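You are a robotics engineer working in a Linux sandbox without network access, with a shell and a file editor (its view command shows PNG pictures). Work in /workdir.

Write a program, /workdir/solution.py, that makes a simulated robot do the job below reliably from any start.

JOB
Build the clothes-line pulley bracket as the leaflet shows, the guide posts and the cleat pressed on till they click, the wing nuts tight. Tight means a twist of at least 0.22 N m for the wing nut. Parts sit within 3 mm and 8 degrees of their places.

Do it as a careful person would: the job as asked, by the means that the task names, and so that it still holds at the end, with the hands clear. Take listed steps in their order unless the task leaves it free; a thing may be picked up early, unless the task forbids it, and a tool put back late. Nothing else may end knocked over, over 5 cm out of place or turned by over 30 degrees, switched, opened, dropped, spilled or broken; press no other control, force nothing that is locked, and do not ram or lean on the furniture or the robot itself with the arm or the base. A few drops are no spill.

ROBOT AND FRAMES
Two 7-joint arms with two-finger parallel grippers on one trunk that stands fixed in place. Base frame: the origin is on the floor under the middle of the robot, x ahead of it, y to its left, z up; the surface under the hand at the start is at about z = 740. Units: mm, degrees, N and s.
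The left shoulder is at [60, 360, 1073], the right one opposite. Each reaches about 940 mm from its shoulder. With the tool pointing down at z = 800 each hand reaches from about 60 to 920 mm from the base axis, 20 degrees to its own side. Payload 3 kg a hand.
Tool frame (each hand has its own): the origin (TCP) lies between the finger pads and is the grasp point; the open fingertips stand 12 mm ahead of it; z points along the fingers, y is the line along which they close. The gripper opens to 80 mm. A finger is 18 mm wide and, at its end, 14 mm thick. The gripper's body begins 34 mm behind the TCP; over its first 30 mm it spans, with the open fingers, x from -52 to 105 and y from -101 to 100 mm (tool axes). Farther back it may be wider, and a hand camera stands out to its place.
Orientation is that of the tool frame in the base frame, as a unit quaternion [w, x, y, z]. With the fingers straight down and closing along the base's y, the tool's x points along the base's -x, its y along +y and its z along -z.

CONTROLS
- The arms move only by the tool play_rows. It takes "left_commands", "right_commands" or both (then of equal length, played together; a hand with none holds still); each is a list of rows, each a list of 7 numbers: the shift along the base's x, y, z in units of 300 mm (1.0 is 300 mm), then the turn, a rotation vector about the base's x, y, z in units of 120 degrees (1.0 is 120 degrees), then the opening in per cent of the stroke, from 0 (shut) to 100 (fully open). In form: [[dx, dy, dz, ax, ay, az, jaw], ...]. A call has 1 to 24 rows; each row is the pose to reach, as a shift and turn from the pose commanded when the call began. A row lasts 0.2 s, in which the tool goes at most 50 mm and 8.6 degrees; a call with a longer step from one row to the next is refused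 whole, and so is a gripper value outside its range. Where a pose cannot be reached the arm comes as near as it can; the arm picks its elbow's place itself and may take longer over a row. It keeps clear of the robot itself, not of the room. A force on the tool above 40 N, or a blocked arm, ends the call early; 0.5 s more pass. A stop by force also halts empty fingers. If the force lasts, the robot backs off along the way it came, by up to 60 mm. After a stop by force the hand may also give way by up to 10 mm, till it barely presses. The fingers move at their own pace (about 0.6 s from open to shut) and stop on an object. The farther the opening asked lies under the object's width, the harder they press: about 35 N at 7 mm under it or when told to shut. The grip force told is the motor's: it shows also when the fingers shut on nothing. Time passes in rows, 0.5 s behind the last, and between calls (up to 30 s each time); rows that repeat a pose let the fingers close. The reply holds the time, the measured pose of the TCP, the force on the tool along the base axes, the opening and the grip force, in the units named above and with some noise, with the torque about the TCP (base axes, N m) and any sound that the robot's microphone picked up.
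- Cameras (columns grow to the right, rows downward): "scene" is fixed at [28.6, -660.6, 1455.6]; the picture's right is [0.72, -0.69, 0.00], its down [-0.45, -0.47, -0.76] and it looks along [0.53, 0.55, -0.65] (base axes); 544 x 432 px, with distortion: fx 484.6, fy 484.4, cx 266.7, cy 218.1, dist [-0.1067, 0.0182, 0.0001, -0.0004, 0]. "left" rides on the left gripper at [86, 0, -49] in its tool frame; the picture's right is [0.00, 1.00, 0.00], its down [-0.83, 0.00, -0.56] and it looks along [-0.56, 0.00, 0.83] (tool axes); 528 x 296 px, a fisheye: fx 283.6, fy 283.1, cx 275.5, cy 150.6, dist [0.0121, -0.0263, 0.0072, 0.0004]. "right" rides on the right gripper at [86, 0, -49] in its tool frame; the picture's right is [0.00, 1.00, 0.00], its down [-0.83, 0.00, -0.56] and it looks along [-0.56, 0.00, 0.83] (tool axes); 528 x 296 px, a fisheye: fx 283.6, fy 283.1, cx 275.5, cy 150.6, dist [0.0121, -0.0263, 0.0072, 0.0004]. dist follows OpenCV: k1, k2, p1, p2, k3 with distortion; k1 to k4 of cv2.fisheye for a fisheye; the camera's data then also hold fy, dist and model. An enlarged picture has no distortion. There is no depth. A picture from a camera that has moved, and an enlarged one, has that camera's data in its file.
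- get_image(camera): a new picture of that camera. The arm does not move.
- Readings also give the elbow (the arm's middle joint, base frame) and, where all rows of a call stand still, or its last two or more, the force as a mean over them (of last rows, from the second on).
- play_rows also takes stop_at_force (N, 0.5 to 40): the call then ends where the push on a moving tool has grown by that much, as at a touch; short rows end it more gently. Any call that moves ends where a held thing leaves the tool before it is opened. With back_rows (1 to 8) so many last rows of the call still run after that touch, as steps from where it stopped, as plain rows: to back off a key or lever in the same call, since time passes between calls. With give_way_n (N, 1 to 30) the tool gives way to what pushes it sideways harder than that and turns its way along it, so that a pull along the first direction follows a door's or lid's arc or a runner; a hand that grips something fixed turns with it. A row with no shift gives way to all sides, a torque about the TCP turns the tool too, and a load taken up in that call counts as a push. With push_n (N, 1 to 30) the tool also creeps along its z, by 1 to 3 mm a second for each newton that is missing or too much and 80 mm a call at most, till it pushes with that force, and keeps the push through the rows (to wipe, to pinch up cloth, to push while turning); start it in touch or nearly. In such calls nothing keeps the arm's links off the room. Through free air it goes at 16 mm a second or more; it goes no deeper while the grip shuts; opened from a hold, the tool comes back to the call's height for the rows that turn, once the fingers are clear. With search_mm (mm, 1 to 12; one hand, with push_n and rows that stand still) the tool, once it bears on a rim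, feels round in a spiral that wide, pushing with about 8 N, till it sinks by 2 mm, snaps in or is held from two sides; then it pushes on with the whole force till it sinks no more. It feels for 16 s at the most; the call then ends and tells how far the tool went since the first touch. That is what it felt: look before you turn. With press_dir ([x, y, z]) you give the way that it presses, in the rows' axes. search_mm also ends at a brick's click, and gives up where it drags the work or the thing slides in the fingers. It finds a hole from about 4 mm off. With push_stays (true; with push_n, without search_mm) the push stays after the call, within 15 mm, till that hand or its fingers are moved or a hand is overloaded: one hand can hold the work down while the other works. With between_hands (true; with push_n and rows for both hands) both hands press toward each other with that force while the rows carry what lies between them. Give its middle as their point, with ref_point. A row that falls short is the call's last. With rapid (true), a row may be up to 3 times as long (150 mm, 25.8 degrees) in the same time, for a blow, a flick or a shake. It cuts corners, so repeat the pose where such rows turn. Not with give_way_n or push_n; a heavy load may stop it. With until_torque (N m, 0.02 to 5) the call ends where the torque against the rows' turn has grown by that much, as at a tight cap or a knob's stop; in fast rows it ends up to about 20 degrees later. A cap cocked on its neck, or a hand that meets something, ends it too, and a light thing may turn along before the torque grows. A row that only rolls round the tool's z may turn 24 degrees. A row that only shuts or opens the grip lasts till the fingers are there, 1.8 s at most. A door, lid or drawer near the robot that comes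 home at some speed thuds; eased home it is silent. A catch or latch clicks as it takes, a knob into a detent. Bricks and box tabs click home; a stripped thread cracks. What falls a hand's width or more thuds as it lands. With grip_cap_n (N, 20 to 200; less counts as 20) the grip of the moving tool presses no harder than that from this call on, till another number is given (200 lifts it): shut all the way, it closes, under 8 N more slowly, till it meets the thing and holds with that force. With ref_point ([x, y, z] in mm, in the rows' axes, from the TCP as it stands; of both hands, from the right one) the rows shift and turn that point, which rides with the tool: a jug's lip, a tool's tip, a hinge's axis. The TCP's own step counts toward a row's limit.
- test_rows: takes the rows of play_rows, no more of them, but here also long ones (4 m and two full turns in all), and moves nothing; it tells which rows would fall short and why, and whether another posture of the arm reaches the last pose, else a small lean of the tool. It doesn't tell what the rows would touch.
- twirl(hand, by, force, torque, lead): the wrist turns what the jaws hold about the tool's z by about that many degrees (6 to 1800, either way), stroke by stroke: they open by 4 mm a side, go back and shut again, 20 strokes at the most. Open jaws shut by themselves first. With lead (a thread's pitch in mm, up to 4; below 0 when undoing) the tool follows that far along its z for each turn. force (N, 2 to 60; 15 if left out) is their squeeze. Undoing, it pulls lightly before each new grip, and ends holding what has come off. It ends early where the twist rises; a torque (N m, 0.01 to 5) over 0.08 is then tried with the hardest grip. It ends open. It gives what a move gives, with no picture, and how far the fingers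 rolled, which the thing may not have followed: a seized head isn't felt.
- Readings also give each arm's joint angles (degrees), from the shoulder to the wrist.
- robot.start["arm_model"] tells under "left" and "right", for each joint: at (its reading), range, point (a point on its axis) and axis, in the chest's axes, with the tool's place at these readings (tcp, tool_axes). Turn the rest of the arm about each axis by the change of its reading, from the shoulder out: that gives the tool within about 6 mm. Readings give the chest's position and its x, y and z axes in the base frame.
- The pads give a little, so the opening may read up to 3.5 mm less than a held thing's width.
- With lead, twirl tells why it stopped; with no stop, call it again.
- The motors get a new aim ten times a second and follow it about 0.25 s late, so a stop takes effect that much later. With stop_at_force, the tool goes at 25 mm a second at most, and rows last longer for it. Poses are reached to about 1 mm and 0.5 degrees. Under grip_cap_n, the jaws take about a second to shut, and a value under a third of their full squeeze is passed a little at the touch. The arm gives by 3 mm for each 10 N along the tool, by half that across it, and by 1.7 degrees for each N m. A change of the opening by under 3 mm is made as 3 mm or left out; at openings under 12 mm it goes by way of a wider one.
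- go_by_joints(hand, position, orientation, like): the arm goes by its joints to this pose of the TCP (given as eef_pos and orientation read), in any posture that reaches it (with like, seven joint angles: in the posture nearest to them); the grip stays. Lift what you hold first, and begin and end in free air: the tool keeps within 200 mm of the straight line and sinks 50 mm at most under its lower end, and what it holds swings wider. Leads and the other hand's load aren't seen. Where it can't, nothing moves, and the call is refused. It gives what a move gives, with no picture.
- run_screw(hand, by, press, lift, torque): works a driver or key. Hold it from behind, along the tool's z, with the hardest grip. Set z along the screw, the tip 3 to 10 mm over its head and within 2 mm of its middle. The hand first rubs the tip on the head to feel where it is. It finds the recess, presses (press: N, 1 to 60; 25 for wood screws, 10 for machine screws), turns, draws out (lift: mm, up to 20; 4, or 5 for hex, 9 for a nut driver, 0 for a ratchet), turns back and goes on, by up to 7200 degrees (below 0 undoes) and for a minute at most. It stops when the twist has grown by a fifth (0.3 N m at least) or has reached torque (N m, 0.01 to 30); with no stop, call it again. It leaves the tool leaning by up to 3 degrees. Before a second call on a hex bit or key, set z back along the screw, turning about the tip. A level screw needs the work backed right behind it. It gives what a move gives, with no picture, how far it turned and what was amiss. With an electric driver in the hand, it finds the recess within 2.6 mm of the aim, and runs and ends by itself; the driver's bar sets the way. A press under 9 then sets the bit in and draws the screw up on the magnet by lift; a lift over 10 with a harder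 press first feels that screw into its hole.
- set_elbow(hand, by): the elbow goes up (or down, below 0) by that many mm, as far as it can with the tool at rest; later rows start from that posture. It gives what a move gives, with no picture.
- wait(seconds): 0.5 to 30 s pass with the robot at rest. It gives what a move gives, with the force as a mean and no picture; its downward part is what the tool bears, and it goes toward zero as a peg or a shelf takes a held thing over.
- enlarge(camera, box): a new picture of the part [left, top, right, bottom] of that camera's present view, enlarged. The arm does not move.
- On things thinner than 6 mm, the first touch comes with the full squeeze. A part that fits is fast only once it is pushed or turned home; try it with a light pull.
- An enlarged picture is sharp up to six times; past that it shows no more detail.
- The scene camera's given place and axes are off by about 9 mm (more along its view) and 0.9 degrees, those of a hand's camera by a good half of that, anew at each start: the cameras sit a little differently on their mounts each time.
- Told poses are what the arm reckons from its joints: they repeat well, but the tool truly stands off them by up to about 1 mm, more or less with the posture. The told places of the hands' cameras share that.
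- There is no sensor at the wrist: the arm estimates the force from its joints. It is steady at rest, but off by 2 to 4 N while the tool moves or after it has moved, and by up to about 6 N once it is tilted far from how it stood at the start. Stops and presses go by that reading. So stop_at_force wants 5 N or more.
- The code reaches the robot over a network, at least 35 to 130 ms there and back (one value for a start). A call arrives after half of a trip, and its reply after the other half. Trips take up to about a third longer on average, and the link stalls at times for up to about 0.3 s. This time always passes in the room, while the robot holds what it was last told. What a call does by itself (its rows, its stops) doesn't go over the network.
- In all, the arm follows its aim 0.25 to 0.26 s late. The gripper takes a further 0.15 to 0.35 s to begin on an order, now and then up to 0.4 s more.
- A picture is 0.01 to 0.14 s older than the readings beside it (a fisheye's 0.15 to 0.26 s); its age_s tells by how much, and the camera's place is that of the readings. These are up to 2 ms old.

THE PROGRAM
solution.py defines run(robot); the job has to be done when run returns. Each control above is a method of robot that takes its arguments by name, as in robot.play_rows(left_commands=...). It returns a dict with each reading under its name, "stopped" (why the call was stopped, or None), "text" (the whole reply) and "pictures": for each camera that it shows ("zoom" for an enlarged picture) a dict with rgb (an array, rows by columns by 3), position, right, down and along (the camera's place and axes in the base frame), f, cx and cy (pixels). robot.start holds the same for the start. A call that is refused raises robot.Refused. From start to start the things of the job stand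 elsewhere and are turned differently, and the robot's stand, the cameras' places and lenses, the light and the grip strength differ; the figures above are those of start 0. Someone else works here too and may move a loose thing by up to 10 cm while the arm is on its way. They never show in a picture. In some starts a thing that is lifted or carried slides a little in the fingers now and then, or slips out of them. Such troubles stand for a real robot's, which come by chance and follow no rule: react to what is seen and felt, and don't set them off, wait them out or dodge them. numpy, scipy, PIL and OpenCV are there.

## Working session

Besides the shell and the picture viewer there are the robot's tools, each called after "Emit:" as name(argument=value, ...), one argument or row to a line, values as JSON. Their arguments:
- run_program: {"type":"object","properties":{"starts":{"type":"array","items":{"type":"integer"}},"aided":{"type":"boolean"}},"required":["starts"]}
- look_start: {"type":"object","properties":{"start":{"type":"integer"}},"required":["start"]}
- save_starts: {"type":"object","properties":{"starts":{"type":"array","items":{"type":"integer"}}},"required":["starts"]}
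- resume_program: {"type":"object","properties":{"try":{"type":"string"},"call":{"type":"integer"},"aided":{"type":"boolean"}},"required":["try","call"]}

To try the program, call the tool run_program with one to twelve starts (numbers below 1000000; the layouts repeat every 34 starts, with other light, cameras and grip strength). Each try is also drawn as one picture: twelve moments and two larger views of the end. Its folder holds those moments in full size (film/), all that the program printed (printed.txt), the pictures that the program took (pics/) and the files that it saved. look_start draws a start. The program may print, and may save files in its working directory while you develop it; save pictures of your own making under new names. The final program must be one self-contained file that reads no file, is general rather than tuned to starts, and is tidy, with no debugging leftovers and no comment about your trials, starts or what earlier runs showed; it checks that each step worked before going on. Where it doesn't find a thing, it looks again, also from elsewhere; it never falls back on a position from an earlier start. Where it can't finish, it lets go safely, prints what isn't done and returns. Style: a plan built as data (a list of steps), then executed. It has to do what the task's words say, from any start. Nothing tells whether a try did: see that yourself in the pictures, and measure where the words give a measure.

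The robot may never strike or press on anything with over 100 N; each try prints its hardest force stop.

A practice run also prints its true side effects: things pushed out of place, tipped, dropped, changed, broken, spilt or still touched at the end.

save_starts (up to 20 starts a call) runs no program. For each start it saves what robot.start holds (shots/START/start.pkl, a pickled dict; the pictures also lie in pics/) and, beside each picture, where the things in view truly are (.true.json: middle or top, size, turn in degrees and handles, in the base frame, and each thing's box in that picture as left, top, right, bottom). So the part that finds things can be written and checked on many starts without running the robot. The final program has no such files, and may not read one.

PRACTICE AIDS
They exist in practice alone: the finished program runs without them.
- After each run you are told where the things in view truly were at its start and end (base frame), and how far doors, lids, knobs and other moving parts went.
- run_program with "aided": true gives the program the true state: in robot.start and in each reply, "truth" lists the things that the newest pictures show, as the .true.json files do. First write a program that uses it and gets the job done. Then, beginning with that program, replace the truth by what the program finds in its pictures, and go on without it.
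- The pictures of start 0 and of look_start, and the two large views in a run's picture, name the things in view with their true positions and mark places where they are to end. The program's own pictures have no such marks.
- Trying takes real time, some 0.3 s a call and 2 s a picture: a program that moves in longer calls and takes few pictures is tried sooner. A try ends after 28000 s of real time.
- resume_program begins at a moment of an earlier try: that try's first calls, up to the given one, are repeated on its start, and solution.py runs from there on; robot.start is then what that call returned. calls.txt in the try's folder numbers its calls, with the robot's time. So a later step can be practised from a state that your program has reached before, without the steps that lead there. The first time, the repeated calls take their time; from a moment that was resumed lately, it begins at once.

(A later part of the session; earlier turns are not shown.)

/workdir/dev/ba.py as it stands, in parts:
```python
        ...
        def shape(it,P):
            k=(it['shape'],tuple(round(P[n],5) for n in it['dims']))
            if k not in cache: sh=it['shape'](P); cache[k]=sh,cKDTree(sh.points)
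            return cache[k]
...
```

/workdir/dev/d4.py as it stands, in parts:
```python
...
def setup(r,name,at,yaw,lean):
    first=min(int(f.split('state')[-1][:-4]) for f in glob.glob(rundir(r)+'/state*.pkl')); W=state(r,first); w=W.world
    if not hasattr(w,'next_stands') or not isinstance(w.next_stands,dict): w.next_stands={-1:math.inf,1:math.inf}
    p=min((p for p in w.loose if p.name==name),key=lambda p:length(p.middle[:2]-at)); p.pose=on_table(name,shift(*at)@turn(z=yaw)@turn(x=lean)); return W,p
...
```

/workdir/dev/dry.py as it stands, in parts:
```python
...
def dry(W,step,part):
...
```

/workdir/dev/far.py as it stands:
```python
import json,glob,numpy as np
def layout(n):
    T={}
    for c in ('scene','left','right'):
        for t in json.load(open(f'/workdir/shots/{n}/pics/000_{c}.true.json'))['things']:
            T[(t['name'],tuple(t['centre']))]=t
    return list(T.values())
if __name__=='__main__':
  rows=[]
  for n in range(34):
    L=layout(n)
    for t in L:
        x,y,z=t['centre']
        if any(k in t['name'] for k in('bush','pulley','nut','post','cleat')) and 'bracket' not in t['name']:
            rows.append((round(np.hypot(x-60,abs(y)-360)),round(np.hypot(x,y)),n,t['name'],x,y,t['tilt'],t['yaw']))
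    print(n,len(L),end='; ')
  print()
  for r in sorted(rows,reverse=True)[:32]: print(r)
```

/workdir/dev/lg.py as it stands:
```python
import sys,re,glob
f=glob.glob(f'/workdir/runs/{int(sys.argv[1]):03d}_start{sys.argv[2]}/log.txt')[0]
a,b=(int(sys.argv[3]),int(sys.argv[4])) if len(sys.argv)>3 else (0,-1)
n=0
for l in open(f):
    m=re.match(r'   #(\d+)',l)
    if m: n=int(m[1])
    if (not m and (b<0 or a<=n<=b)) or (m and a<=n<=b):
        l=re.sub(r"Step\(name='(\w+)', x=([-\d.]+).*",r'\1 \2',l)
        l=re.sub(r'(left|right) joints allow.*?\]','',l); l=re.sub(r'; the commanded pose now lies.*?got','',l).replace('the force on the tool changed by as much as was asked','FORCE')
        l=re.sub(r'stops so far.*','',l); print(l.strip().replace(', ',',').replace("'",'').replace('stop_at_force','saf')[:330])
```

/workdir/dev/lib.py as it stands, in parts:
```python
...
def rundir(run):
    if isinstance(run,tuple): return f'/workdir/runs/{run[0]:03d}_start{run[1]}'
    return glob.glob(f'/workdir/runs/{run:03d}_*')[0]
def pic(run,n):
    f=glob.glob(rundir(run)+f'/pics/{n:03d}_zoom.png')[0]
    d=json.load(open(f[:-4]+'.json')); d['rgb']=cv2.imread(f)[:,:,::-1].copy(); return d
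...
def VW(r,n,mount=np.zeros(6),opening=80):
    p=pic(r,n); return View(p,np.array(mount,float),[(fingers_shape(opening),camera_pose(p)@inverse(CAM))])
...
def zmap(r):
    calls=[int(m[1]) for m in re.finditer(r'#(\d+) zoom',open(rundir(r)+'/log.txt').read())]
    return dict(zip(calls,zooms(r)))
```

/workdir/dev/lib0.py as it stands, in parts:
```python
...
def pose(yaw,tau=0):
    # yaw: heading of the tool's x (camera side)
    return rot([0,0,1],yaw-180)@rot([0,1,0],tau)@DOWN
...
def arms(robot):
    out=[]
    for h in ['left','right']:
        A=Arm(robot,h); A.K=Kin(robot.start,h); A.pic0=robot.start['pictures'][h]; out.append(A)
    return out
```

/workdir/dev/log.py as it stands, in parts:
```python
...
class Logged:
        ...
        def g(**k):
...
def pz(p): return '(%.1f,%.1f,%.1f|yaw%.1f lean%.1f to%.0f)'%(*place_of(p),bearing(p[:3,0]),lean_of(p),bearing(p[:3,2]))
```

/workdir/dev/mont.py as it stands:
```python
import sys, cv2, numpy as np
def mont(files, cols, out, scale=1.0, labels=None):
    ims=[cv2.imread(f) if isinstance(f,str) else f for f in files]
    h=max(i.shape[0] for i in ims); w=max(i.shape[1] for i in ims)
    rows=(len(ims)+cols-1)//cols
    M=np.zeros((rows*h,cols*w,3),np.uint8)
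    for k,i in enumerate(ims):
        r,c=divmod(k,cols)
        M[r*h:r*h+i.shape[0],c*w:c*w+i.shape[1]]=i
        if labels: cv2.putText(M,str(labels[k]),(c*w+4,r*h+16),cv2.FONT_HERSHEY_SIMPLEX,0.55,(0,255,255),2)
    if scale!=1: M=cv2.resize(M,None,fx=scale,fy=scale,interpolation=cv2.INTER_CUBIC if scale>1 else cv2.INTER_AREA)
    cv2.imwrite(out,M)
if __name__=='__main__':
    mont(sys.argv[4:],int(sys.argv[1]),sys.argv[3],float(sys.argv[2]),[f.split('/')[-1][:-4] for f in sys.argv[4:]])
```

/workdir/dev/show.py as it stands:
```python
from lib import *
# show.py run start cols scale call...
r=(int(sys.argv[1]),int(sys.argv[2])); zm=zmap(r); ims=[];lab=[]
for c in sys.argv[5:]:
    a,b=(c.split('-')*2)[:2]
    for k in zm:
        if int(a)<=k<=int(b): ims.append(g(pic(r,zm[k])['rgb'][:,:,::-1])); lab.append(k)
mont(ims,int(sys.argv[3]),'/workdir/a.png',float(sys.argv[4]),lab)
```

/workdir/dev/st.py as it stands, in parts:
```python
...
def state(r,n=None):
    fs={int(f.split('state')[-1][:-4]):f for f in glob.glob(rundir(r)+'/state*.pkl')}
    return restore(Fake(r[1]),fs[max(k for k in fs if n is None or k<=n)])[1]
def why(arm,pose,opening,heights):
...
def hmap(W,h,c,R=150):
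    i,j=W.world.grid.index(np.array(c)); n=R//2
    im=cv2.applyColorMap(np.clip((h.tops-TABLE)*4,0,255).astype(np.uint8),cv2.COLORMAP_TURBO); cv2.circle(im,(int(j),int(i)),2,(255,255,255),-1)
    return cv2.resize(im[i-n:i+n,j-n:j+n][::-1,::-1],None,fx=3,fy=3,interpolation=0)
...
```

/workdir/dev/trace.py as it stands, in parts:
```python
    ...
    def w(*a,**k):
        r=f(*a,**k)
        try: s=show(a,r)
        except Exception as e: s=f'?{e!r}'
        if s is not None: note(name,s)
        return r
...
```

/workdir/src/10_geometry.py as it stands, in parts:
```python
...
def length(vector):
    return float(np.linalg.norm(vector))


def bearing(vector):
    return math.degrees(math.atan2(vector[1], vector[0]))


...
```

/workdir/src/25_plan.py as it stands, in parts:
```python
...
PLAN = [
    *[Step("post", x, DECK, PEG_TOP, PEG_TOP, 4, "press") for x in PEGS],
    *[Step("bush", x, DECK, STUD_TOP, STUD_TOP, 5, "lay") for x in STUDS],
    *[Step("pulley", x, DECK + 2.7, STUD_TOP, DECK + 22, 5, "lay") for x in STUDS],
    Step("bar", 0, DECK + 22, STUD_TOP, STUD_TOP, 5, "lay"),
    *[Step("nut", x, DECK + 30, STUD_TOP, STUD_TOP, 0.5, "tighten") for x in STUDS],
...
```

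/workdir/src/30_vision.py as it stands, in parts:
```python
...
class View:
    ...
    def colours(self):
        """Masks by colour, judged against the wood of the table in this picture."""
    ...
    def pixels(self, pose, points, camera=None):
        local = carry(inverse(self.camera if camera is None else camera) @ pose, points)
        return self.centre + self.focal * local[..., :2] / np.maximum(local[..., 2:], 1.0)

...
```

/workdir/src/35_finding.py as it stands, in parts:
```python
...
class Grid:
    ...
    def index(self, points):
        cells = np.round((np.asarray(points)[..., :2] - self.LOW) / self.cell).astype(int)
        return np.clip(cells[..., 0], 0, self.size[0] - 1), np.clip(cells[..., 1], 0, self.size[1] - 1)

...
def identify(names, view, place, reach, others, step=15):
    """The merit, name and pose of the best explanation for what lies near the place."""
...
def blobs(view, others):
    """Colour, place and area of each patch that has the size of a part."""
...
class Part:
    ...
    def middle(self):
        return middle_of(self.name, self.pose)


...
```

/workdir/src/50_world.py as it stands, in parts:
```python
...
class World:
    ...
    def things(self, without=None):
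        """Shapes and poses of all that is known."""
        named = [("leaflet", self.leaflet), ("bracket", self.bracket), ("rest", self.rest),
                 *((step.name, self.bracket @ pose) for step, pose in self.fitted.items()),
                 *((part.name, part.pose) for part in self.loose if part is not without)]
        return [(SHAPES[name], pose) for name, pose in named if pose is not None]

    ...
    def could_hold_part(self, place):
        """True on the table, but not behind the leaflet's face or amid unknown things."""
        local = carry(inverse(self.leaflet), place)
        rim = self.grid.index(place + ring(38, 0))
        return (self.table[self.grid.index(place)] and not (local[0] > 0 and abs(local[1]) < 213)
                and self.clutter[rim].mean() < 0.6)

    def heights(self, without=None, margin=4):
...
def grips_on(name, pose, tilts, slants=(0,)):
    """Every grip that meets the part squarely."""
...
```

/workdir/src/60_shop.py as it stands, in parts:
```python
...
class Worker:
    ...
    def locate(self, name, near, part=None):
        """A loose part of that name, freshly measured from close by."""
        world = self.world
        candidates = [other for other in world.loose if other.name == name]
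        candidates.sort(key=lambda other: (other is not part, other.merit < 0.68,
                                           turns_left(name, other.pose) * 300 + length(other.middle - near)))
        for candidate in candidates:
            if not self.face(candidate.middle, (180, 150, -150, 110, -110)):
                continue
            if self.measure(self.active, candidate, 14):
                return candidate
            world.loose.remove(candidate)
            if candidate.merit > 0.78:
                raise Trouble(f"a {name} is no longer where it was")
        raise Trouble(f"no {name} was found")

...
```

View /workdir/a.png

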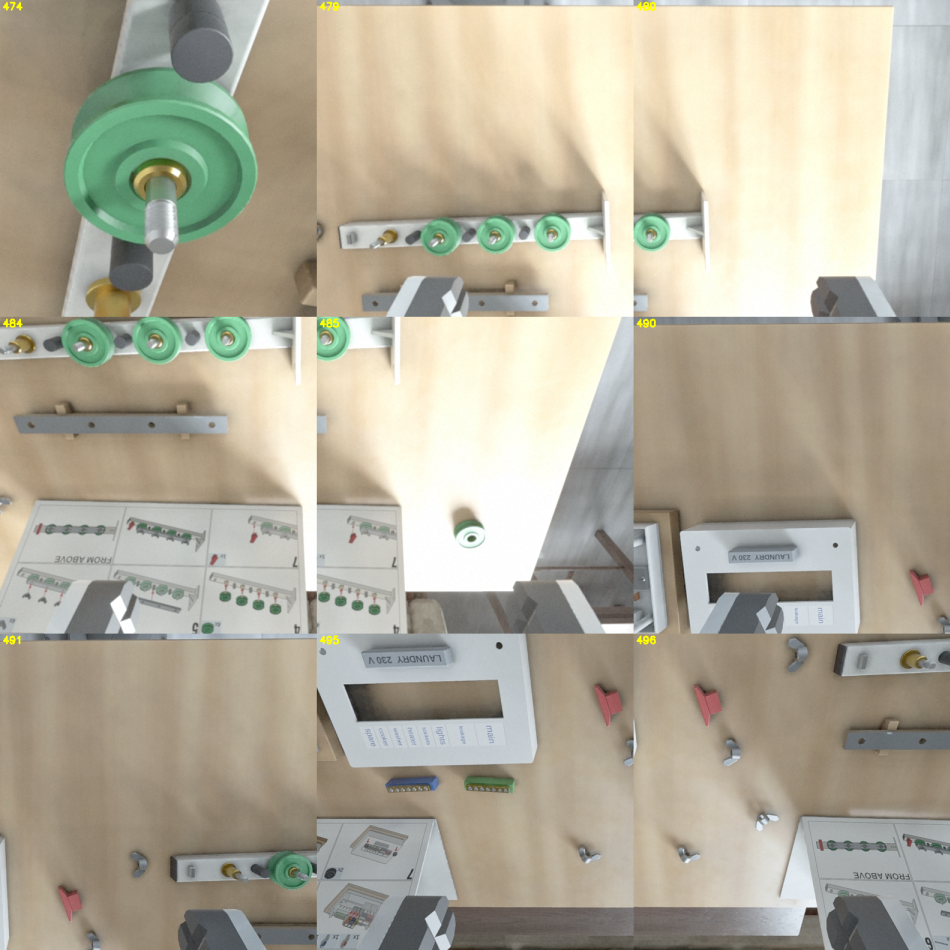

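```bash
cd /workdir; cat src/30_vision.py; cat dev/lib.py dev/trace.py
```

```text
# ---------------------------------------------------------------- pictures and outline fitting

def camera_pose(picture):
    pose = shift(*picture["position"])
    axes = np.array([picture["right"], picture["down"], picture["along"]], float).T
    pose[:3, :3] = Rotation.from_matrix(axes).as_matrix()
    return pose


class View:
    """An enlarged picture; `mount` corrects the camera's told place and axes."""

    def __init__(self, picture, mount, on_hand):
        self.rgb = np.ascontiguousarray(picture["rgb"])
        self.focal = float(picture["f"])
        self.centre = np.array([picture["cx"], picture["cy"]], float)
        self.size = np.array(self.rgb.shape[1::-1])
        self.told = camera_pose(picture)
        self.remount(mount)
        self.on_hand = on_hand
        tone = np.log(self.rgb.astype(np.float32) + 25)
        crisp = cv2.GaussianBlur(tone, (0, 0), 1.2) - cv2.GaussianBlur(tone, (0, 0), 4.0)
        self.slopes = [cv2.Sobel(crisp, cv2.CV_32F, *order, scale=1 / 8) for order in ((1, 0), (0, 1))]
        self.grain = max(float(np.median(np.linalg.norm(self.slopes[0], axis=2))), 0.0012)

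    @cached_property
    def colours(self):
        """Masks by colour, judged against the wood of the table in this picture."""
        tone = np.log(cv2.GaussianBlur(self.rgb.astype(np.float32), (0, 0), 1) + 10)
        red, yellow, light = tone[..., 0] - tone[..., 1], tone[..., 1] - tone[..., 2], tone[..., 1]
        warm = (red > 0.04) & (red < 0.45) & (yellow > 0.1) & (yellow < 0.5)
        wood = (np.median(red[warm]), np.median(yellow[warm])) if warm.mean() > 0.05 else (0.17, 0.27)
        red, yellow = red - wood[0], yellow - wood[1]
        masks = {"green": (red < -0.33) & (yellow > -0.15), "red": (red > 0.25) & (red > yellow + 0.25)}
        masks["brass"] = (yellow > 0.2) & (red > -0.2) & ~masks["red"]
        masks["grey"] = (red + yellow < -0.22) & ~masks["green"]
        masks["other"] = masks["green"] | masks["red"] | masks["brass"] | masks["grey"]
        masks["wood"] = ~masks["other"] & (light > np.median(light[warm] if warm.any() else light) - 0.55)
        round_about = cv2.medianBlur(np.clip(light * 40, 0, 255).astype(np.uint8), 75) / 40
        masks["dark"] = masks["grey"] & (light < round_about - 0.25)
        return masks

    def beside(self, others, margin=4):
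        """Where neither the fingers nor these things are in the way."""
        free = np.ones(self.rgb.shape[:2], bool)
        for thing, pixels in [*((other, margin) for other in others), *((other, 12) for other in self.on_hand)]:
            free &= cv2.dilate(self.silhouette(*thing), np.ones((2 * pixels + 1,) * 2, np.uint8)) == 0
        return free

    def remount(self, mount):
        self.camera = self.camera_for(mount)

    def camera_for(self, mount):
        return self.told @ nudged(np.eye(4), mount)

    def pixels(self, pose, points, camera=None):
        local = carry(inverse(self.camera if camera is None else camera) @ pose, points)
        return self.centre + self.focal * local[..., :2] / np.maximum(local[..., 2:], 1.0)

    def on_level(self, pixels, z):
        flat = (np.asarray(pixels, float) - self.centre) / self.focal
        rays = np.concatenate([flat, np.ones_like(flat[..., :1])], -1) @ self.camera[:3, :3].T
        eye = place_of(self.camera)
        return eye + rays * (z - eye[2]) / np.minimum(rays[..., 2:], -1e-3)

    def scale_at(self, point):
        """Pixels per mm."""
        return self.focal / carry(inverse(self.camera), point)[2]

    def edges(self, shape, pose, others=()):
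        """Points (in the shape's frame), pixels, normals and weights of the edges in this picture."""
        eye = place_of(self.camera)
        points, tangents, weights = shape.edges(carry(inverse(pose), eye))
        pixels = self.pixels(pose, points)
        ahead = self.pixels(pose, points + 0.1 * tangents) - pixels
        span = np.linalg.norm(ahead, axis=1) + 1e-9
        weights = weights * np.minimum(1, span / np.percentile(span, 80))
        seen = ((pixels > 4) & (pixels < self.size - 5)).all(1)
        for other, other_pose in [*others, *self.on_hand]:
            back = inverse(other_pose)
            seen &= ~other.hides(carry(back @ pose, points), carry(back, eye))
        return points[seen], pixels[seen], (ahead[:, ::-1] * (1, -1) / span[:, None])[seen], weights[seen]

    def nearest_edges(self, pixels, normals, reach):
        """For each point, how far along its normal the picture has an edge, and how surely (0 to 1)."""
        steps = np.arange(-math.ceil(reach) - 1, math.ceil(reach) + 2)
        where = (pixels[:, None] + steps[None, :, None] * normals[:, None]).astype(np.float32)
        across, down = (cv2.remap(slope, where, None, cv2.INTER_LINEAR) for slope in self.slopes)
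        nx, ny = normals[:, None, None, 0], normals[:, None, None, 1]
        strength = np.linalg.norm(across * nx + down * ny, axis=2)
        clean = strength - 1.2 * np.linalg.norm(across * ny - down * nx, axis=2)
        before, here, after = strength[:, :-2], strength[:, 1:-1], strength[:, 2:]
        sure = np.clip(clean[:, 1:-1] / (4 * self.grain) - 0.3, 0, 1) * ((here >= before) & (here > after))
        merit = sure * np.sqrt(here) * np.exp(-0.5 * (steps[1:-1] / reach) ** 2)
        pick = np.arange(len(pixels)), merit.argmax(1)
        bend = np.minimum(before[pick] + after[pick] - 2 * here[pick], -1e-9)
        fine = np.clip(0.5 * (before[pick] - after[pick]) / bend, -0.5, 0.5)
        return steps[1:-1][pick[1]] + fine, sure[pick]

    def silhouette(self, shape, pose):
        mask = np.zeros(self.rgb.shape[:2], np.uint8)
        for corners in shape.pieces:
            pixels = np.clip(self.pixels(pose, corners), -9000, 9000)
            cv2.fillConvexPoly(mask, cv2.convexHull(np.round(pixels).astype(np.int32)), 1)
        return mask


@dataclass(eq=False)
class Sight:
    """A shape in a picture; pose_of gives its pose from the parameters of a fit."""
    view: View
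    shape: Shape
    pose_of: Callable
    others: tuple = ()


def fit_outline(sights, leeway, reaches=(2.5, 1.5, 0.8, 0.5, 0.4), mount_of=None, first=None):
    """The parameters, each kept within about its leeway, for which the shapes' edges lie on the pictures'."""
    leeway = np.array(leeway, float)
    values = np.zeros(len(leeway)) if first is None else first
    for reach in reaches:
        matches, weights = [], []
        for sight in sights:
            view, pose = sight.view, sight.pose_of(values)
            if mount_of:
                view.remount(mount_of(values))
            points, pixels, normals, shares = view.edges(sight.shape, pose, sight.others)
            if len(points) < 8:
                continue
            scale = view.scale_at(carry(pose, points.mean(0)))
            offsets, sure = view.nearest_edges(pixels, normals, max(2.0, reach * scale))
            matches.append((view, sight.pose_of, points, normals / scale, pixels + offsets[:, None] * normals))
            weights += list(shares * sure)
        if not matches:
            break

        def misses(trial):
            return np.concatenate([
                ((view.pixels(pose_of(trial), points, mount_of and view.camera_for(mount_of(trial))) - goal)
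                 * normals).sum(1) for view, pose_of, points, normals, goal in matches])

        base, start = misses(values), values.copy()
        slopes = np.array([(misses(values + step) - base) / 1e-3 for step in 1e-3 * np.eye(len(values))]).T
        for width in (1.0, 0.5, 0.3, 0.3):
            trust = weights / (1 + ((base + slopes @ (values - start)) / (width * reach)) ** 2) / 0.3 ** 2
            normal = slopes.T @ (slopes * trust[:, None]) + np.diag(leeway ** -2)
            values = np.linalg.solve(normal, slopes.T @ (trust * (slopes @ start - base)))
    return values


def support(shape, view, pose, others=(), within=0.45):
    """The share of the shape's edges that the picture shows within so many mm."""
    points, pixels, normals, weights = view.edges(shape, pose, others)
    if len(points) < 8:
        return 0.0
    reach = max(1.5, within * view.scale_at(carry(pose, points.mean(0))))
    offsets, sure = view.nearest_edges(pixels, normals, reach)
    return float((weights * sure * (np.abs(offsets) <= reach)).sum() / weights.sum())


def refine(shape, views, pose, leeway, others=(), frame=None, **options):
    """The pose fitted to the pictures, with a leeway (0 holds it) for each shift and turn, in the frame if given."""
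    frame = shift(*place_of(pose)) if frame is None else frame
    free, local = np.flatnonzero(leeway), inverse(frame) @ pose

    def pose_of(values):
        change = np.zeros(6)
        change[free] = values
        return frame @ shift(*change[:3]) @ turn(*change[3:]) @ local

    sights = [Sight(view, shape, pose_of, others) for view in views]
    return pose_of(fit_outline(sights, np.array(leeway, float)[free], **options))


def best_matches(shape, view, poses, reach, others=(), count=4):
    """Slides each pose up to `reach` mm over the picture; the best few, moved to where they match."""
    pitch, bins = 3, 12
    scale = view.scale_at(place_of(poses[0]))
    span = max(1, round(reach * scale / pitch))
    across, down = view.slopes
    xx, xy, yy = (across * across).sum(2), (across * down).sum(2), (down * down).sum(2)
    maps = []
    for angle in np.arange(bins) * math.pi / bins:
        along = xx * math.cos(angle) ** 2 + xy * math.sin(2 * angle) + yy * math.sin(angle) ** 2
        clean = np.sqrt(np.maximum(along, 0)) - 1.5 * np.sqrt(np.maximum(xx + yy - along, 0))
        sure = cv2.dilate(np.clip(clean / (5 * view.grain) - 0.4, 0, 1), np.ones((5, 5), np.uint8))
        maps.append(np.pad(cv2.GaussianBlur(sure, (0, 0), 1.5)[::pitch, ::pitch], span + 1))
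    windows = np.lib.stride_tricks.sliding_window_view(np.array(maps), (2 * span + 1,) * 2, axis=(1, 2))
    found = []
    for pose in poses:
        points, pixels, normals, weights = view.edges(shape, pose, others)
        if len(points) < 8:
            continue
        some = slice(None, None, 1 + len(points) // 200)
        columns, rows = np.round(pixels[some] / pitch).astype(int).T + 1
        which = np.round(np.arctan2(normals[some, 1], normals[some, 0]) * bins / math.pi).astype(int) % bins
        scores = np.tensordot(weights[some] / weights[some].sum(), windows[which, rows, columns], 1)
        row, column = np.unravel_index(scores.argmax(), scores.shape)
        middle = carry(pose, points.mean(0))
        there = view.on_level(view.pixels(np.eye(4), middle) + pitch * np.array([column - span, row - span]),
                              middle[2])
        found.append((float(scores.max()), shift(*(there - middle)) @ pose))
    return [pose for _, pose in sorted(found, key=lambda match: -match[0])[:count]]
import glob,json,sys,time,pickle,os
exec(''.join(open(f).read() for f in sorted(glob.glob('/workdir/src/*.py'))))
from mont import mont
np.set_printoptions(suppress=True,linewidth=200,precision=2)
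def rundir(run):
    if isinstance(run,tuple): return f'/workdir/runs/{run[0]:03d}_start{run[1]}'
    return glob.glob(f'/workdir/runs/{run:03d}_*')[0]
def pic(run,n):
    f=glob.glob(rundir(run)+f'/pics/{n:03d}_zoom.png')[0]
    d=json.load(open(f[:-4]+'.json')); d['rgb']=cv2.imread(f)[:,:,::-1].copy(); return d
def zooms(run): return sorted(int(os.path.basename(f).split('_')[0]) for f in glob.glob(rundir(run)+'/pics/*_zoom.png'))
def draw(view,shape,pose,im=None,others=(),txt=None):
    im=view.rgb[:,:,::-1].copy() if im is None else im
    pts,px,n,w=view.edges(shape,pose,others)
    for p,ww in zip(px,w): cv2.circle(im,tuple(np.round(p*8).astype(int)),8,(255,0,255) if ww>.5 else (255,255,0),-1,cv2.LINE_AA,3)
    if txt: cv2.putText(im,txt,(4,im.shape[0]-8),0,0.7,(0,255,255),2)
    return im
CAM=shift(86,0,-49); CAM[:3,:3]=Rotation.from_matrix(np.array([[0,1,0],[-.83,0,-.56],[-.56,0,.83]]).T).as_matrix()
def VW(r,n,mount=np.zeros(6),opening=80):
    p=pic(r,n); return View(p,np.array(mount,float),[(fingers_shape(opening),camera_pose(p)@inverse(CAM))])
def g(im): return (255*(im/255.)**0.6).astype(np.uint8)
import re
def zmap(r):
    calls=[int(m[1]) for m in re.finditer(r'#(\d+) zoom',open(rundir(r)+'/log.txt').read())]
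    return dict(zip(calls,zooms(r)))

import pickle as _pk
def _wrap(owner,name,show):
    g=globals(); f=getattr(owner,name) if owner else g[name]
    def w(*a,**k):
        r=f(*a,**k)
        try: s=show(a,r)
        except Exception as e: s=f'?{e!r}'
        if s is not None: note(name,s)
        return r
    setattr(owner,name,w) if owner else g.__setitem__(name,w)
def _rel(a,b):
    return np.r_[place_of(b)-place_of(a),turn_between(a,b)].round(1).tolist()
_wrap(None,'in_hand',lambda a,r:f'{a[0]} {r[0]:.2f} {_rel(a[3],r[1])}')
_wrap(None,'seated',lambda a,r:f'{a[0]} {r[0]:.2f} {_rel(a[2],r[1])}')
_wrap(None,'camera_mount',lambda a,r:r.round(2).tolist())

_wrap(Worker,'measure',lambda a,r:f'{a[2].name} {r} {a[2].merit:.2f} {pz(a[2].pose)}')
_wrap(Worker,'survey',lambda a,r:pz(a[0].world.bracket)+' '+' '.join(f'{p.name}:{p.merit:.2f}@{p.middle[0]:.0f},{p.middle[1]:.0f}/{lean_of(p.pose):.0f}' for p in a[0].world.loose))
_wrap(Worker,'pick',lambda a,r:f'{a[0].active.hand} {a[1].name} tilt {a[3].tilt} w={a[0].active.width}')
_wrap(Worker,'put',lambda a,r:pz(r.pose))
_wrap(Fitter,'measure_bracket',lambda a,r:pz(a[0].world.bracket))
_wrap(Fitter,'insert',lambda a,r:'foot above seat %.1f'%((a[0].active.pose@a[0].grip.held)[2,3]-a[0].seat_of(a[1])[2,3]))
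def dump(W,robot):
    w=W.world
    _pk.dump(dict(n=robot.n,world={k:v for k,v in vars(w).items() if k not in('grid','loose','fitted','placed')},loose=[(p.name,p.pose,p.merit) for p in w.loose],
        fitted=[(PLAN.index(s),p) for s,p in w.fitted.items()],placed=[PLAN.index(w.placed)] if w.placed else [],surveys=W.surveys,active=W.active.hand,grip=W.grip and vars(W.grip),
        arms=[{k:v for k,v in vars(a).items() if k not in('robot','kinematics','heard')}|{'kin':vars(a.kinematics)} for a in W.arms]),open(f'state{robot.n}.pkl','wb'))
def restore(robot,path):
    d=_pk.load(open(path,'rb')); robot=Logged(robot,d['n']); W=Fitter.__new__(Fitter); W.heard=[]; W.world=World(); vars(W.world).update(d['world'])
    W.world.loose=[Part(*p) for p in d['loose']]; W.world.fitted={PLAN[i]:p for i,p in d['fitted']}; W.world.placed=next((PLAN[i] for i in d['placed'] if PLAN[i] not in W.world.fitted),None); W.shunned=[]; W.source=None; W.surveys=d['surveys']; W.arms=[]
    for a in d['arms']:
        arm=Arm.__new__(Arm); vars(arm).update(a); arm.kinematics=Kinematics.__new__(Kinematics); vars(arm.kinematics).update(a['kin']); arm.robot=robot; arm.settled=False; arm.idle_twist=0.0; arm.squeeze=0.0; arm.heard=W.heard; W.arms.append(arm)
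    W.active=W.arms[d['active']=='right']; W.grip=None
    return robot,W
_wrap(Arm,'twist',lambda a,r:f'{r:.2f}')
_wrap(Arm,'tare',lambda a,r:f'{a[0].idle_twist:.2f}')
_wrap(Fitter,'straddle',lambda a,r:f'room {r:.0f} j={a[0].active.joints.round()}')
_wrap(Fitter,'snug',lambda a,r:r)
_wrap(Fitter,'firm_up',lambda a,r:f'{a[2]:.0f} lasting {r:.2f}')
_wrap(Fitter,'run_down',lambda a,r:f'{a[3]} {r}')
_do=Fitter.do
def _traced(W,step):
    robot=W.arms[0].robot; note('STEP',step.name,step.x,'call',robot.n,'t',robot.t); dump(W,robot)
    try: _do(W,step)
    except Trouble as e: note('TROUBLE',robot.n,e); raise
Fitter.do=_traced
_run=run
def run(robot):
    robot=Logged(robot); _run(robot); print(robot.n,robot.t)
```

```bash
cd /workdir/dev; cat > g1.py <<'E'
from st import *
r=(35,164); zm=zmap(r); W=state(r,496); w=W.world
ims=[]
for c in (485,):
    v=VW(r,zm[c],W.arms[0].mount)
    print([(k,p.round()) for k,p in blobs(v,w.things())], w.could_hold_part(np.array([908,517,750.])), w.table[w.grid.index(np.array([908,517]))])
    px=v.pixels(np.eye(4),np.array([908,517,750.])).astype(int)
    o=np.zeros_like(v.rgb)
    for k,col in dict(wood=(60,120,160),grey=(200,200,200),green=(0,255,0),red=(0,0,255),brass=(0,220,255),dark=(90,90,90)).items(): o[v.colours[k]]=col
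    ims+=[v.rgb[:,:,::-1].copy(),o]
    print(identify(['pulley'],v,np.array([908,517,750.]),8,w.things(),20)[0])
    ims.append(cv2.resize(v.rgb[px[1]-44:px[1]+44,px[0]-44:px[0]+44,::-1],v.rgb.shape[1::-1]))
t=(w.table*100+w.clutter*150).astype(np.uint8)[::-1,::-1]; ims.append(cv2.resize(cv2.cvtColor(t,cv2.COLOR_GRAY2BGR),v.rgb.shape[1::-1]))
mont(ims,2,'/workdir/a.png',.9)
E
python3 g1.py; python3 lg.py 035 164 601 613 | cut -c1-200; grep -n "^#6\(09\|10\|11\|12\)" ../runs/035_start164/log.txt | cut -c1-260
```

```text
[('grey', array([896., 373., 750.]))] False False
0.4482863910485587
#601 zoom left
survey (588.2,179.1,740.0|yaw-87.6 lean0.3 to-66) bar:1.00@697,150/0 cleat:0.85@651,-172/90 nut:0.77@590,-70/90 nut:0.72@723,-138/90 nut:0.70@913,-200/90 nut:0.69@840,-75/90 nut:0.54@716,-597/0 pulley
STEP pulley 120.0 call 601 t 779.7
#602 791.6 l go_b  p=[812.4,488.3,889.9] F=[1.1,-0.5,1.6] M=-0.05 w=79.6 g=0.1
#603 792.7 l wait {seconds: 0.5} p=[812.5,488.3,890.0] F=[1.2,-0.3,1.4] M=-0.03 w=79.6 g=0.1
#604 zoom left
measure pulley True 0.78 (906.0,516.5,740.0|yaw0.0 lean0.0 to0)
#605 797.0 l go_b  p=[904.7,516.6,890.3] F=[-1.1,-3.0,0.4] M=0.22 w=79.6 g=0.1
#606 798.1 l wait {seconds: 0.5} p=[904.7,516.5,890.1] F=[-1.1,-3.0,0.4] M=0.22 w=79.6 g=0.0
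#607 zoom left
measure pulley True 0.93 (906.1,518.8,740.0|yaw0.0 lean0.0 to0)
#608 799.4 l play1  p=[904.6,516.5,890.2] F=[-1.1,-3.0,0.4] M=0.22 w=69.5 g=0.1
#609 800.8 l play4  p=[904.4,518.9,794.0] F=[0.5,-1.9,2.0] M=0.22 w=69.5 g=0.1
#610 803.5 l play10 {saf: 7.0} p=[904.3,519.0,770.4] F=[-0.9,-3.9,1.5] M=0.12 w=69.5 g=0.1
#611 805.1 l play1  p=[904.5,519.1,770.9] F=[-1.1,-3.6,1.8] M=0.23 w=0.0 g=32.4
#612 806.8 l play1  p=[904.3,518.7,770.6] F=[-1.1,-3.2,0.2] M=0.26 w=70.4 g=0.1
TROUBLE 612 the fingers did not get the pulley
#613 808.0 l play3  p=[904.0,519.5,889.4] F=[0.0,-2.2,0.2] M=-0.02 w=70.4 g=0.1
```

View /workdir/a.png

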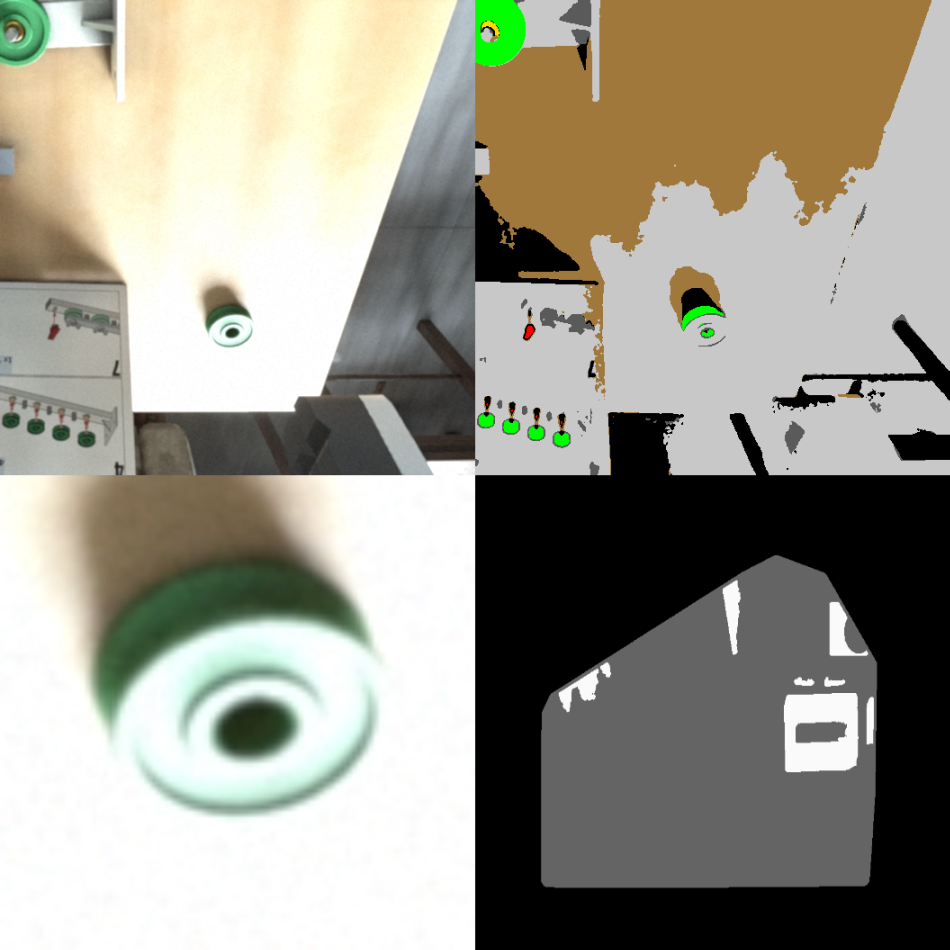

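```bash
cd /workdir/dev; cat > g2.py <<'E'
from dry import *
import collections
ims=[]
for r,name,at in (((35,147),'pulley',(941,419)),((35,148),'nut',(994,-406)),((35,164),'pulley',(908,517))):
    W=state(r,612 if r[1]==164 else None); w=W.world
    c=[p for p in w.loose if p.name==name]; p=min(c,key=lambda p:length(p.middle[:2]-at)); print(r,pz(p.pose),pz(w.leaflet),w.next_stands,W.arms[0].kinematics.shoulder,W.arms[0].kinematics.low,W.arms[0].kinematics.high)
    h=w.heights(without=p); arm=W.arms[at[1]<0]
    for t in (0,-10,-20,-27,30,45,54):
        print(t,' '.join(f'{bearing(g.pose[:3,0]):.0f}:'+why(arm,g.pose,g.opening,h) for g in sorted(grips_on(name,p.pose,[t]),key=lambda g:bearing(g.pose[:3,0])) if why(arm,g.pose,g.opening,h)!='ik')[:260])
    ims.append(hmap(W,h,p.middle[:2],250))
mont(ims,3,'/workdir/a.png',.45)
E
python3 g2.py
```

```text
(35, 147) (934.6,414.5,740.0|yaw0.0 lean0.0 to0) (888.2,-21.1,740.0|yaw2.5 lean0.0 to0) {-1: np.float64(535.0), 1: np.float64(475.0)} [  59.9  360.1 1073. ] [-164.  -99. -164.    6. -164.  -33. -209.] [164.  99. 164. 174. 164. 179. 119.]
0 -165:gap-141 -150:gap-148 -135:gap-148 -120:gap-149 -105:gap-145 -90:gap-173 -75:gap-260 -60:gap-261 -45:gap-253 -30:gap-221 -15:gap-186 0:gap-164 15:gap-250 30:gap-247 45:gap-247 60:gap-219 75:gap-179 90:gap-152 105:gap-255 120:gap-258 135:gap-253 150:gap-221
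-10 -165:gap-138 -150:gap-117 -135:gap-112 -120:gap-108 -105:gap-112 -90:gap-108 -75:gap-189 -60:gap-256 -45:gap-263 -30:gap-239 -15:gap-199 0:gap-182 15:gap-271 30:gap-268 45:gap-268 60:gap-244 75:gap-200 90:gap-210 105:gap-262 120:gap-256 135:gap-239 150:gap-204
-20 -165:gap-139 -150:gap-114 -135:gap-93 -120:gap-30 -105:gap-17 -90:gap-23 -75:gap-23 -60:gap-258 -45:gap-267 -30:gap-254 -15:gap-220 0:gap-199 15:gap-287 30:gap-287 45:gap-287 60:gap-268 75:gap-220 90:gap-254 105:gap-266 120:gap-254 135:gap-226 150:gap-191 165:
-27 -165:gap-137 -150:gap-114 -135:gap-93 -120:gap-31 -105:gap-28 -90:gap-35 -75:gap-35 -60:gap-255 -45:gap-274 -30:gap-264 -15:gap-236 0:gap-224 15:gap-299 30:gap-299 45:gap-299 60:gap-283 75:gap-234 90:gap-263 105:gap-269 120:gap-251 135:gap-220 150:gap-190 165:
30 -165:gap-222 -150:gap-230 -135:gap-228 -120:gap-231 -105:gap-246 -90:gap-267 -75:gap-271 -60:gap-247 -45:gap-216 -30:gap-189 -15:gap-181 0:gap-159 15:gap-140 30:gap-119 45:gap-115 60:gap-118 75:gap-119 90:gap-93 105:gap-69 120:gap-254 135:gap-275 150:gap-266 1
45 -165:gap-267 -150:gap-272 -135:gap-266 -120:gap-256 -105:gap-275 -90:gap-282 -75:gap-279 -60:gap-243 -45:gap-204 -30:gap-189 -15:gap-181 0:gap-159 15:gap-136 30:gap-113 45:gap-94 60:gap-38 75:gap-38 90:gap-38 105:gap-112 120:gap-120 135:gap-279 150:gap-281 165
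54 -165:gap-282 -150:gap-290 -135:gap-285 -120:gap-272 -105:gap-284 -90:gap-288 -75:gap-285 -60:gap-246 -45:gap-202 -30:gap-189 -15:gap-178 0:gap-156 15:gap-133 30:gap-110 45:gap-91 60:gap-48 75:gap-48 90:gap-76 105:gap-172 120:gap-181 135:gap-278 150:gap-288 165
(35, 148) (997.5,-405.5,752.4|yaw-88.2 lean120.0 to-178) (844.5,-24.5,740.0|yaw0.9 lean0.0 to0) {-1: np.float64(555.0), 1: np.float64(475.0)} [  59.9  359.9 1073.1] [-164.  -99. -164.    6. -164.  -33. -209.] [164.  99. 164. 174. 164. 179. 119.]
0 
-10 
-20 
-27 
30 
45 
54 
(35, 164) (885.5,496.5,765.9|yaw137.6 lean90.0 to48) (844.0,188.0,740.0|yaw-1.6 lean0.0 to0) {-1: np.float64(535.0), 1: np.float64(475.0)} [  59.8  360.  1073. ] [-164.  -99. -164.    6. -164.  -33. -209.] [164.  99. 164. 174. 164. 179. 119.]
0 -132:gap-15 48:gap-15
-10 -132:gap-39 -42:gap-159 48:gap-16
-20 -132:gap-78 -42:gap-206 48:gap-17
-27 -132:gap-100 -42:gap-231 48:gap-16 138:elbow35
30 -132:gap-40 -42:gap-1 48:gap-118 138:gap-125
45 -132:gap-156 -42:gap-11 48:gap-125 138:gap-204
54 -132:gap-204 -42:gap-18 48:gap-130 138:gap-231
```

View /workdir/a.png

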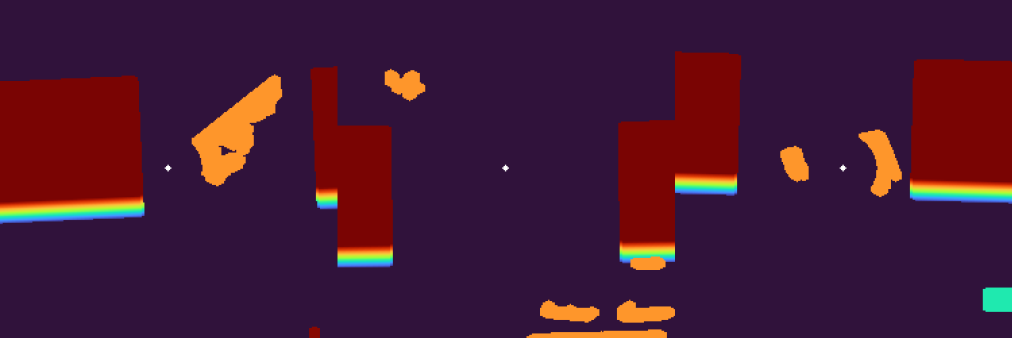

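```bash
cd /workdir/dev; python3 lg.py 035 147 | grep -n "TROUBLE" | sed -n '4,6p'; python3 - <<'E'
from st import *
r=(35,147); zm=zmap(r)
L=open(rundir(r)+'/log.txt').read().splitlines()
i=[k for k,l in enumerate(L) if l.startswith('TROUBLE') and 'no hand' in l]
cs=[int(m[1]) for l in L[i[0]:i[1]] for m in [re.match(r'#(\d+) zoom left',l)] if m]; print(cs)
mont([pic(r,zm[c])['rgb'][:,:,::-1].copy() for c in cs[2:]]+[cv2.resize(cv2.imread(rundir(r)+'/pics/000_scene.png'),(528,528))],2,'/workdir/a.png',.9)
E
```

```text
175:TROUBLE 654 no hand can take the pulley
179:TROUBLE 679 no hand can take the pulley
183:TROUBLE 704 no hand can take the pulley
[]
```

View /workdir/a.png

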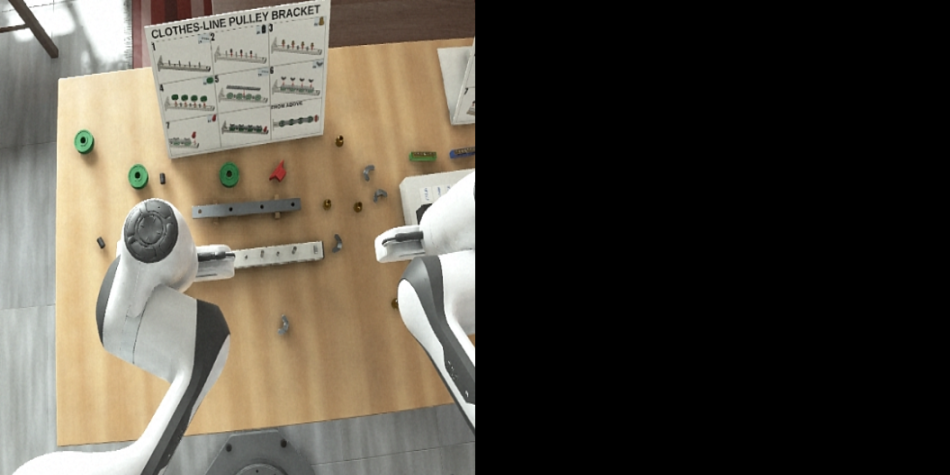

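```bash
cd /workdir/dev; grep -n "zoom" ../runs/035_start147/log.txt | awk -F'[#: ]' '$3>654 && $3<680 {printf "%s(%s) ",$3,$5}'; python3 show.py 35 147 4 .5 655-679
```

```text
(no output)
```

View /workdir/a.png

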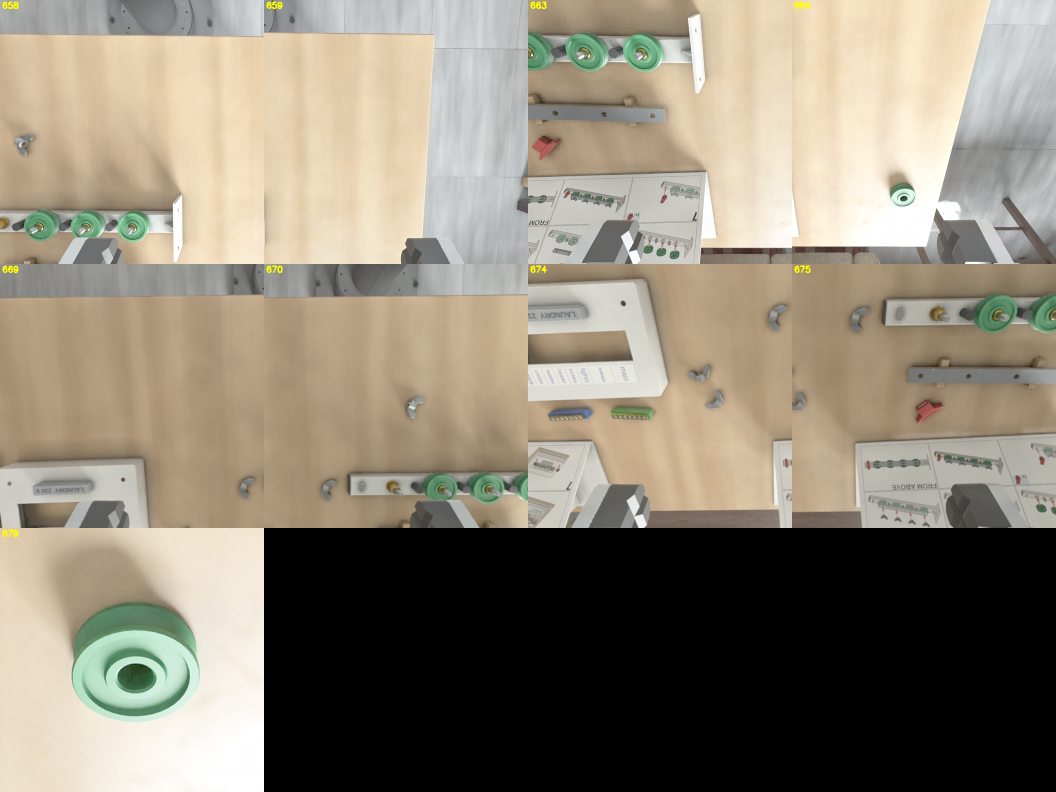

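```bash
cd /workdir/dev; cat > g3.py <<'E'
from d4 import *
from far import layout
for c in cases+[((35,148),'nut',(994,-406),-88,90)]:
    r,name,at=c[:3]
    L=[t for t in layout(r[1]%34) if name in t['name'] and 'bracket' not in t['name']]
    t=min(L,key=lambda t:length(np.array(t['centre'][:2])-at))
    W,p=setup(*c)
    W.world.clutter[:]=False; W.world.next_stands={-1:math.inf,1:math.inf}
    tr=[l.split(' ',2)[2].strip()[:28] for l in open(rundir(r)+'/log.txt') if l.startswith('TROUBLE') and name in l][:3]
    print(r,name,at,'from',t['centre'][:2],'R%.0f'%np.hypot(at[0]-60,abs(at[1])-360),tr,dry(W,next(s for s in PLAN if s.name==name),p)[:70])
E
python3 g3.py
```

```text
(29, 108) bush (940.2, -169.4) from [891.0, -147.0] R901 [] FAIL no hand can take the bush (1s)
(29, 124) post (951, 362) from [929.0, 415.0] R891 ['the post slipped out'] FAIL no hand can take the post (1s)Traceback (most recent call last):
  File "/workdir/dev/g3.py", line 6, in <module>
    t=min(L,key=lambda t:length(np.array(t['centre'][:2])-at))
ValueError: min() iterable argument is empty
```

```bash
cd /workdir/runs; ls | cut -c1-3 | uniq -c | awk '$1>1{printf "%s:%s ",$2,$1}'; echo; for d in 02[3-9]* 03*; do f=$d/log.txt; [ -f $f ] || continue; n=$(grep -c "^STEP" $f); [ $n -gt 12 ] || continue; echo "$d $(grep '^TROUBLE' $f | cut -d' ' -f3- | grep -i 'no longer\|not where\|no hand\|was found' | sed 's/the //;s/ where it was//;s/no hand can take/NOHAND/;s/ was found//' | uniq -c | awk '{$1=$1};1' | tr '\n' ';' | cut -c1-120) $(grep -c 'Not done' $d/printed.txt)"; done
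```

```text
008:8 009:2 011:5 012:4 023:12 026:12 028:3 029:12 030:4 034:2 035:12 
023_start38 1 post is not;6 NOHAND bar; 1
023_start43 5 bracket is not; 1
023_start45 6 NOHAND bar; 1
023_start48 6 bracket is not; 1
023_start51 1 post is not;6 bracket is not; 1
023_start55 1 NOHAND bar;2 bracket is not;5 NOHAND nut; 1
023_start58 6 bracket is not; 1
023_start62 1 post is not;6 NOHAND pulley; 1
023_start63 3 NOHAND bar; 1
026_start100  0
026_start69  0
026_start73 1 post is not;4 pulley is not; 0
026_start74 1 post is not; 0
026_start75  0
026_start76  0
026_start77  0
026_start78  0
026_start81 6 NOHAND bar; 1
026_start84 1 post is not;1 NOHAND pulley; 0
026_start86  0
026_start87  0
029_start108  0
029_start115  0
029_start118  0
029_start122  0
029_start124  1
029_start125  0
029_start127  0
029_start128  0
029_start129  1
029_start132  0
029_start133  0
035_start136  0
035_start138  0
035_start139  0
035_start140  0
035_start147 8 NOHAND pulley; 1
035_start148 7 NOHAND nut; 1
035_start150  0
035_start151  0
035_start153  0
035_start157 1 no nut; 0
035_start160  0
035_start164 7 no pulley; 1
```

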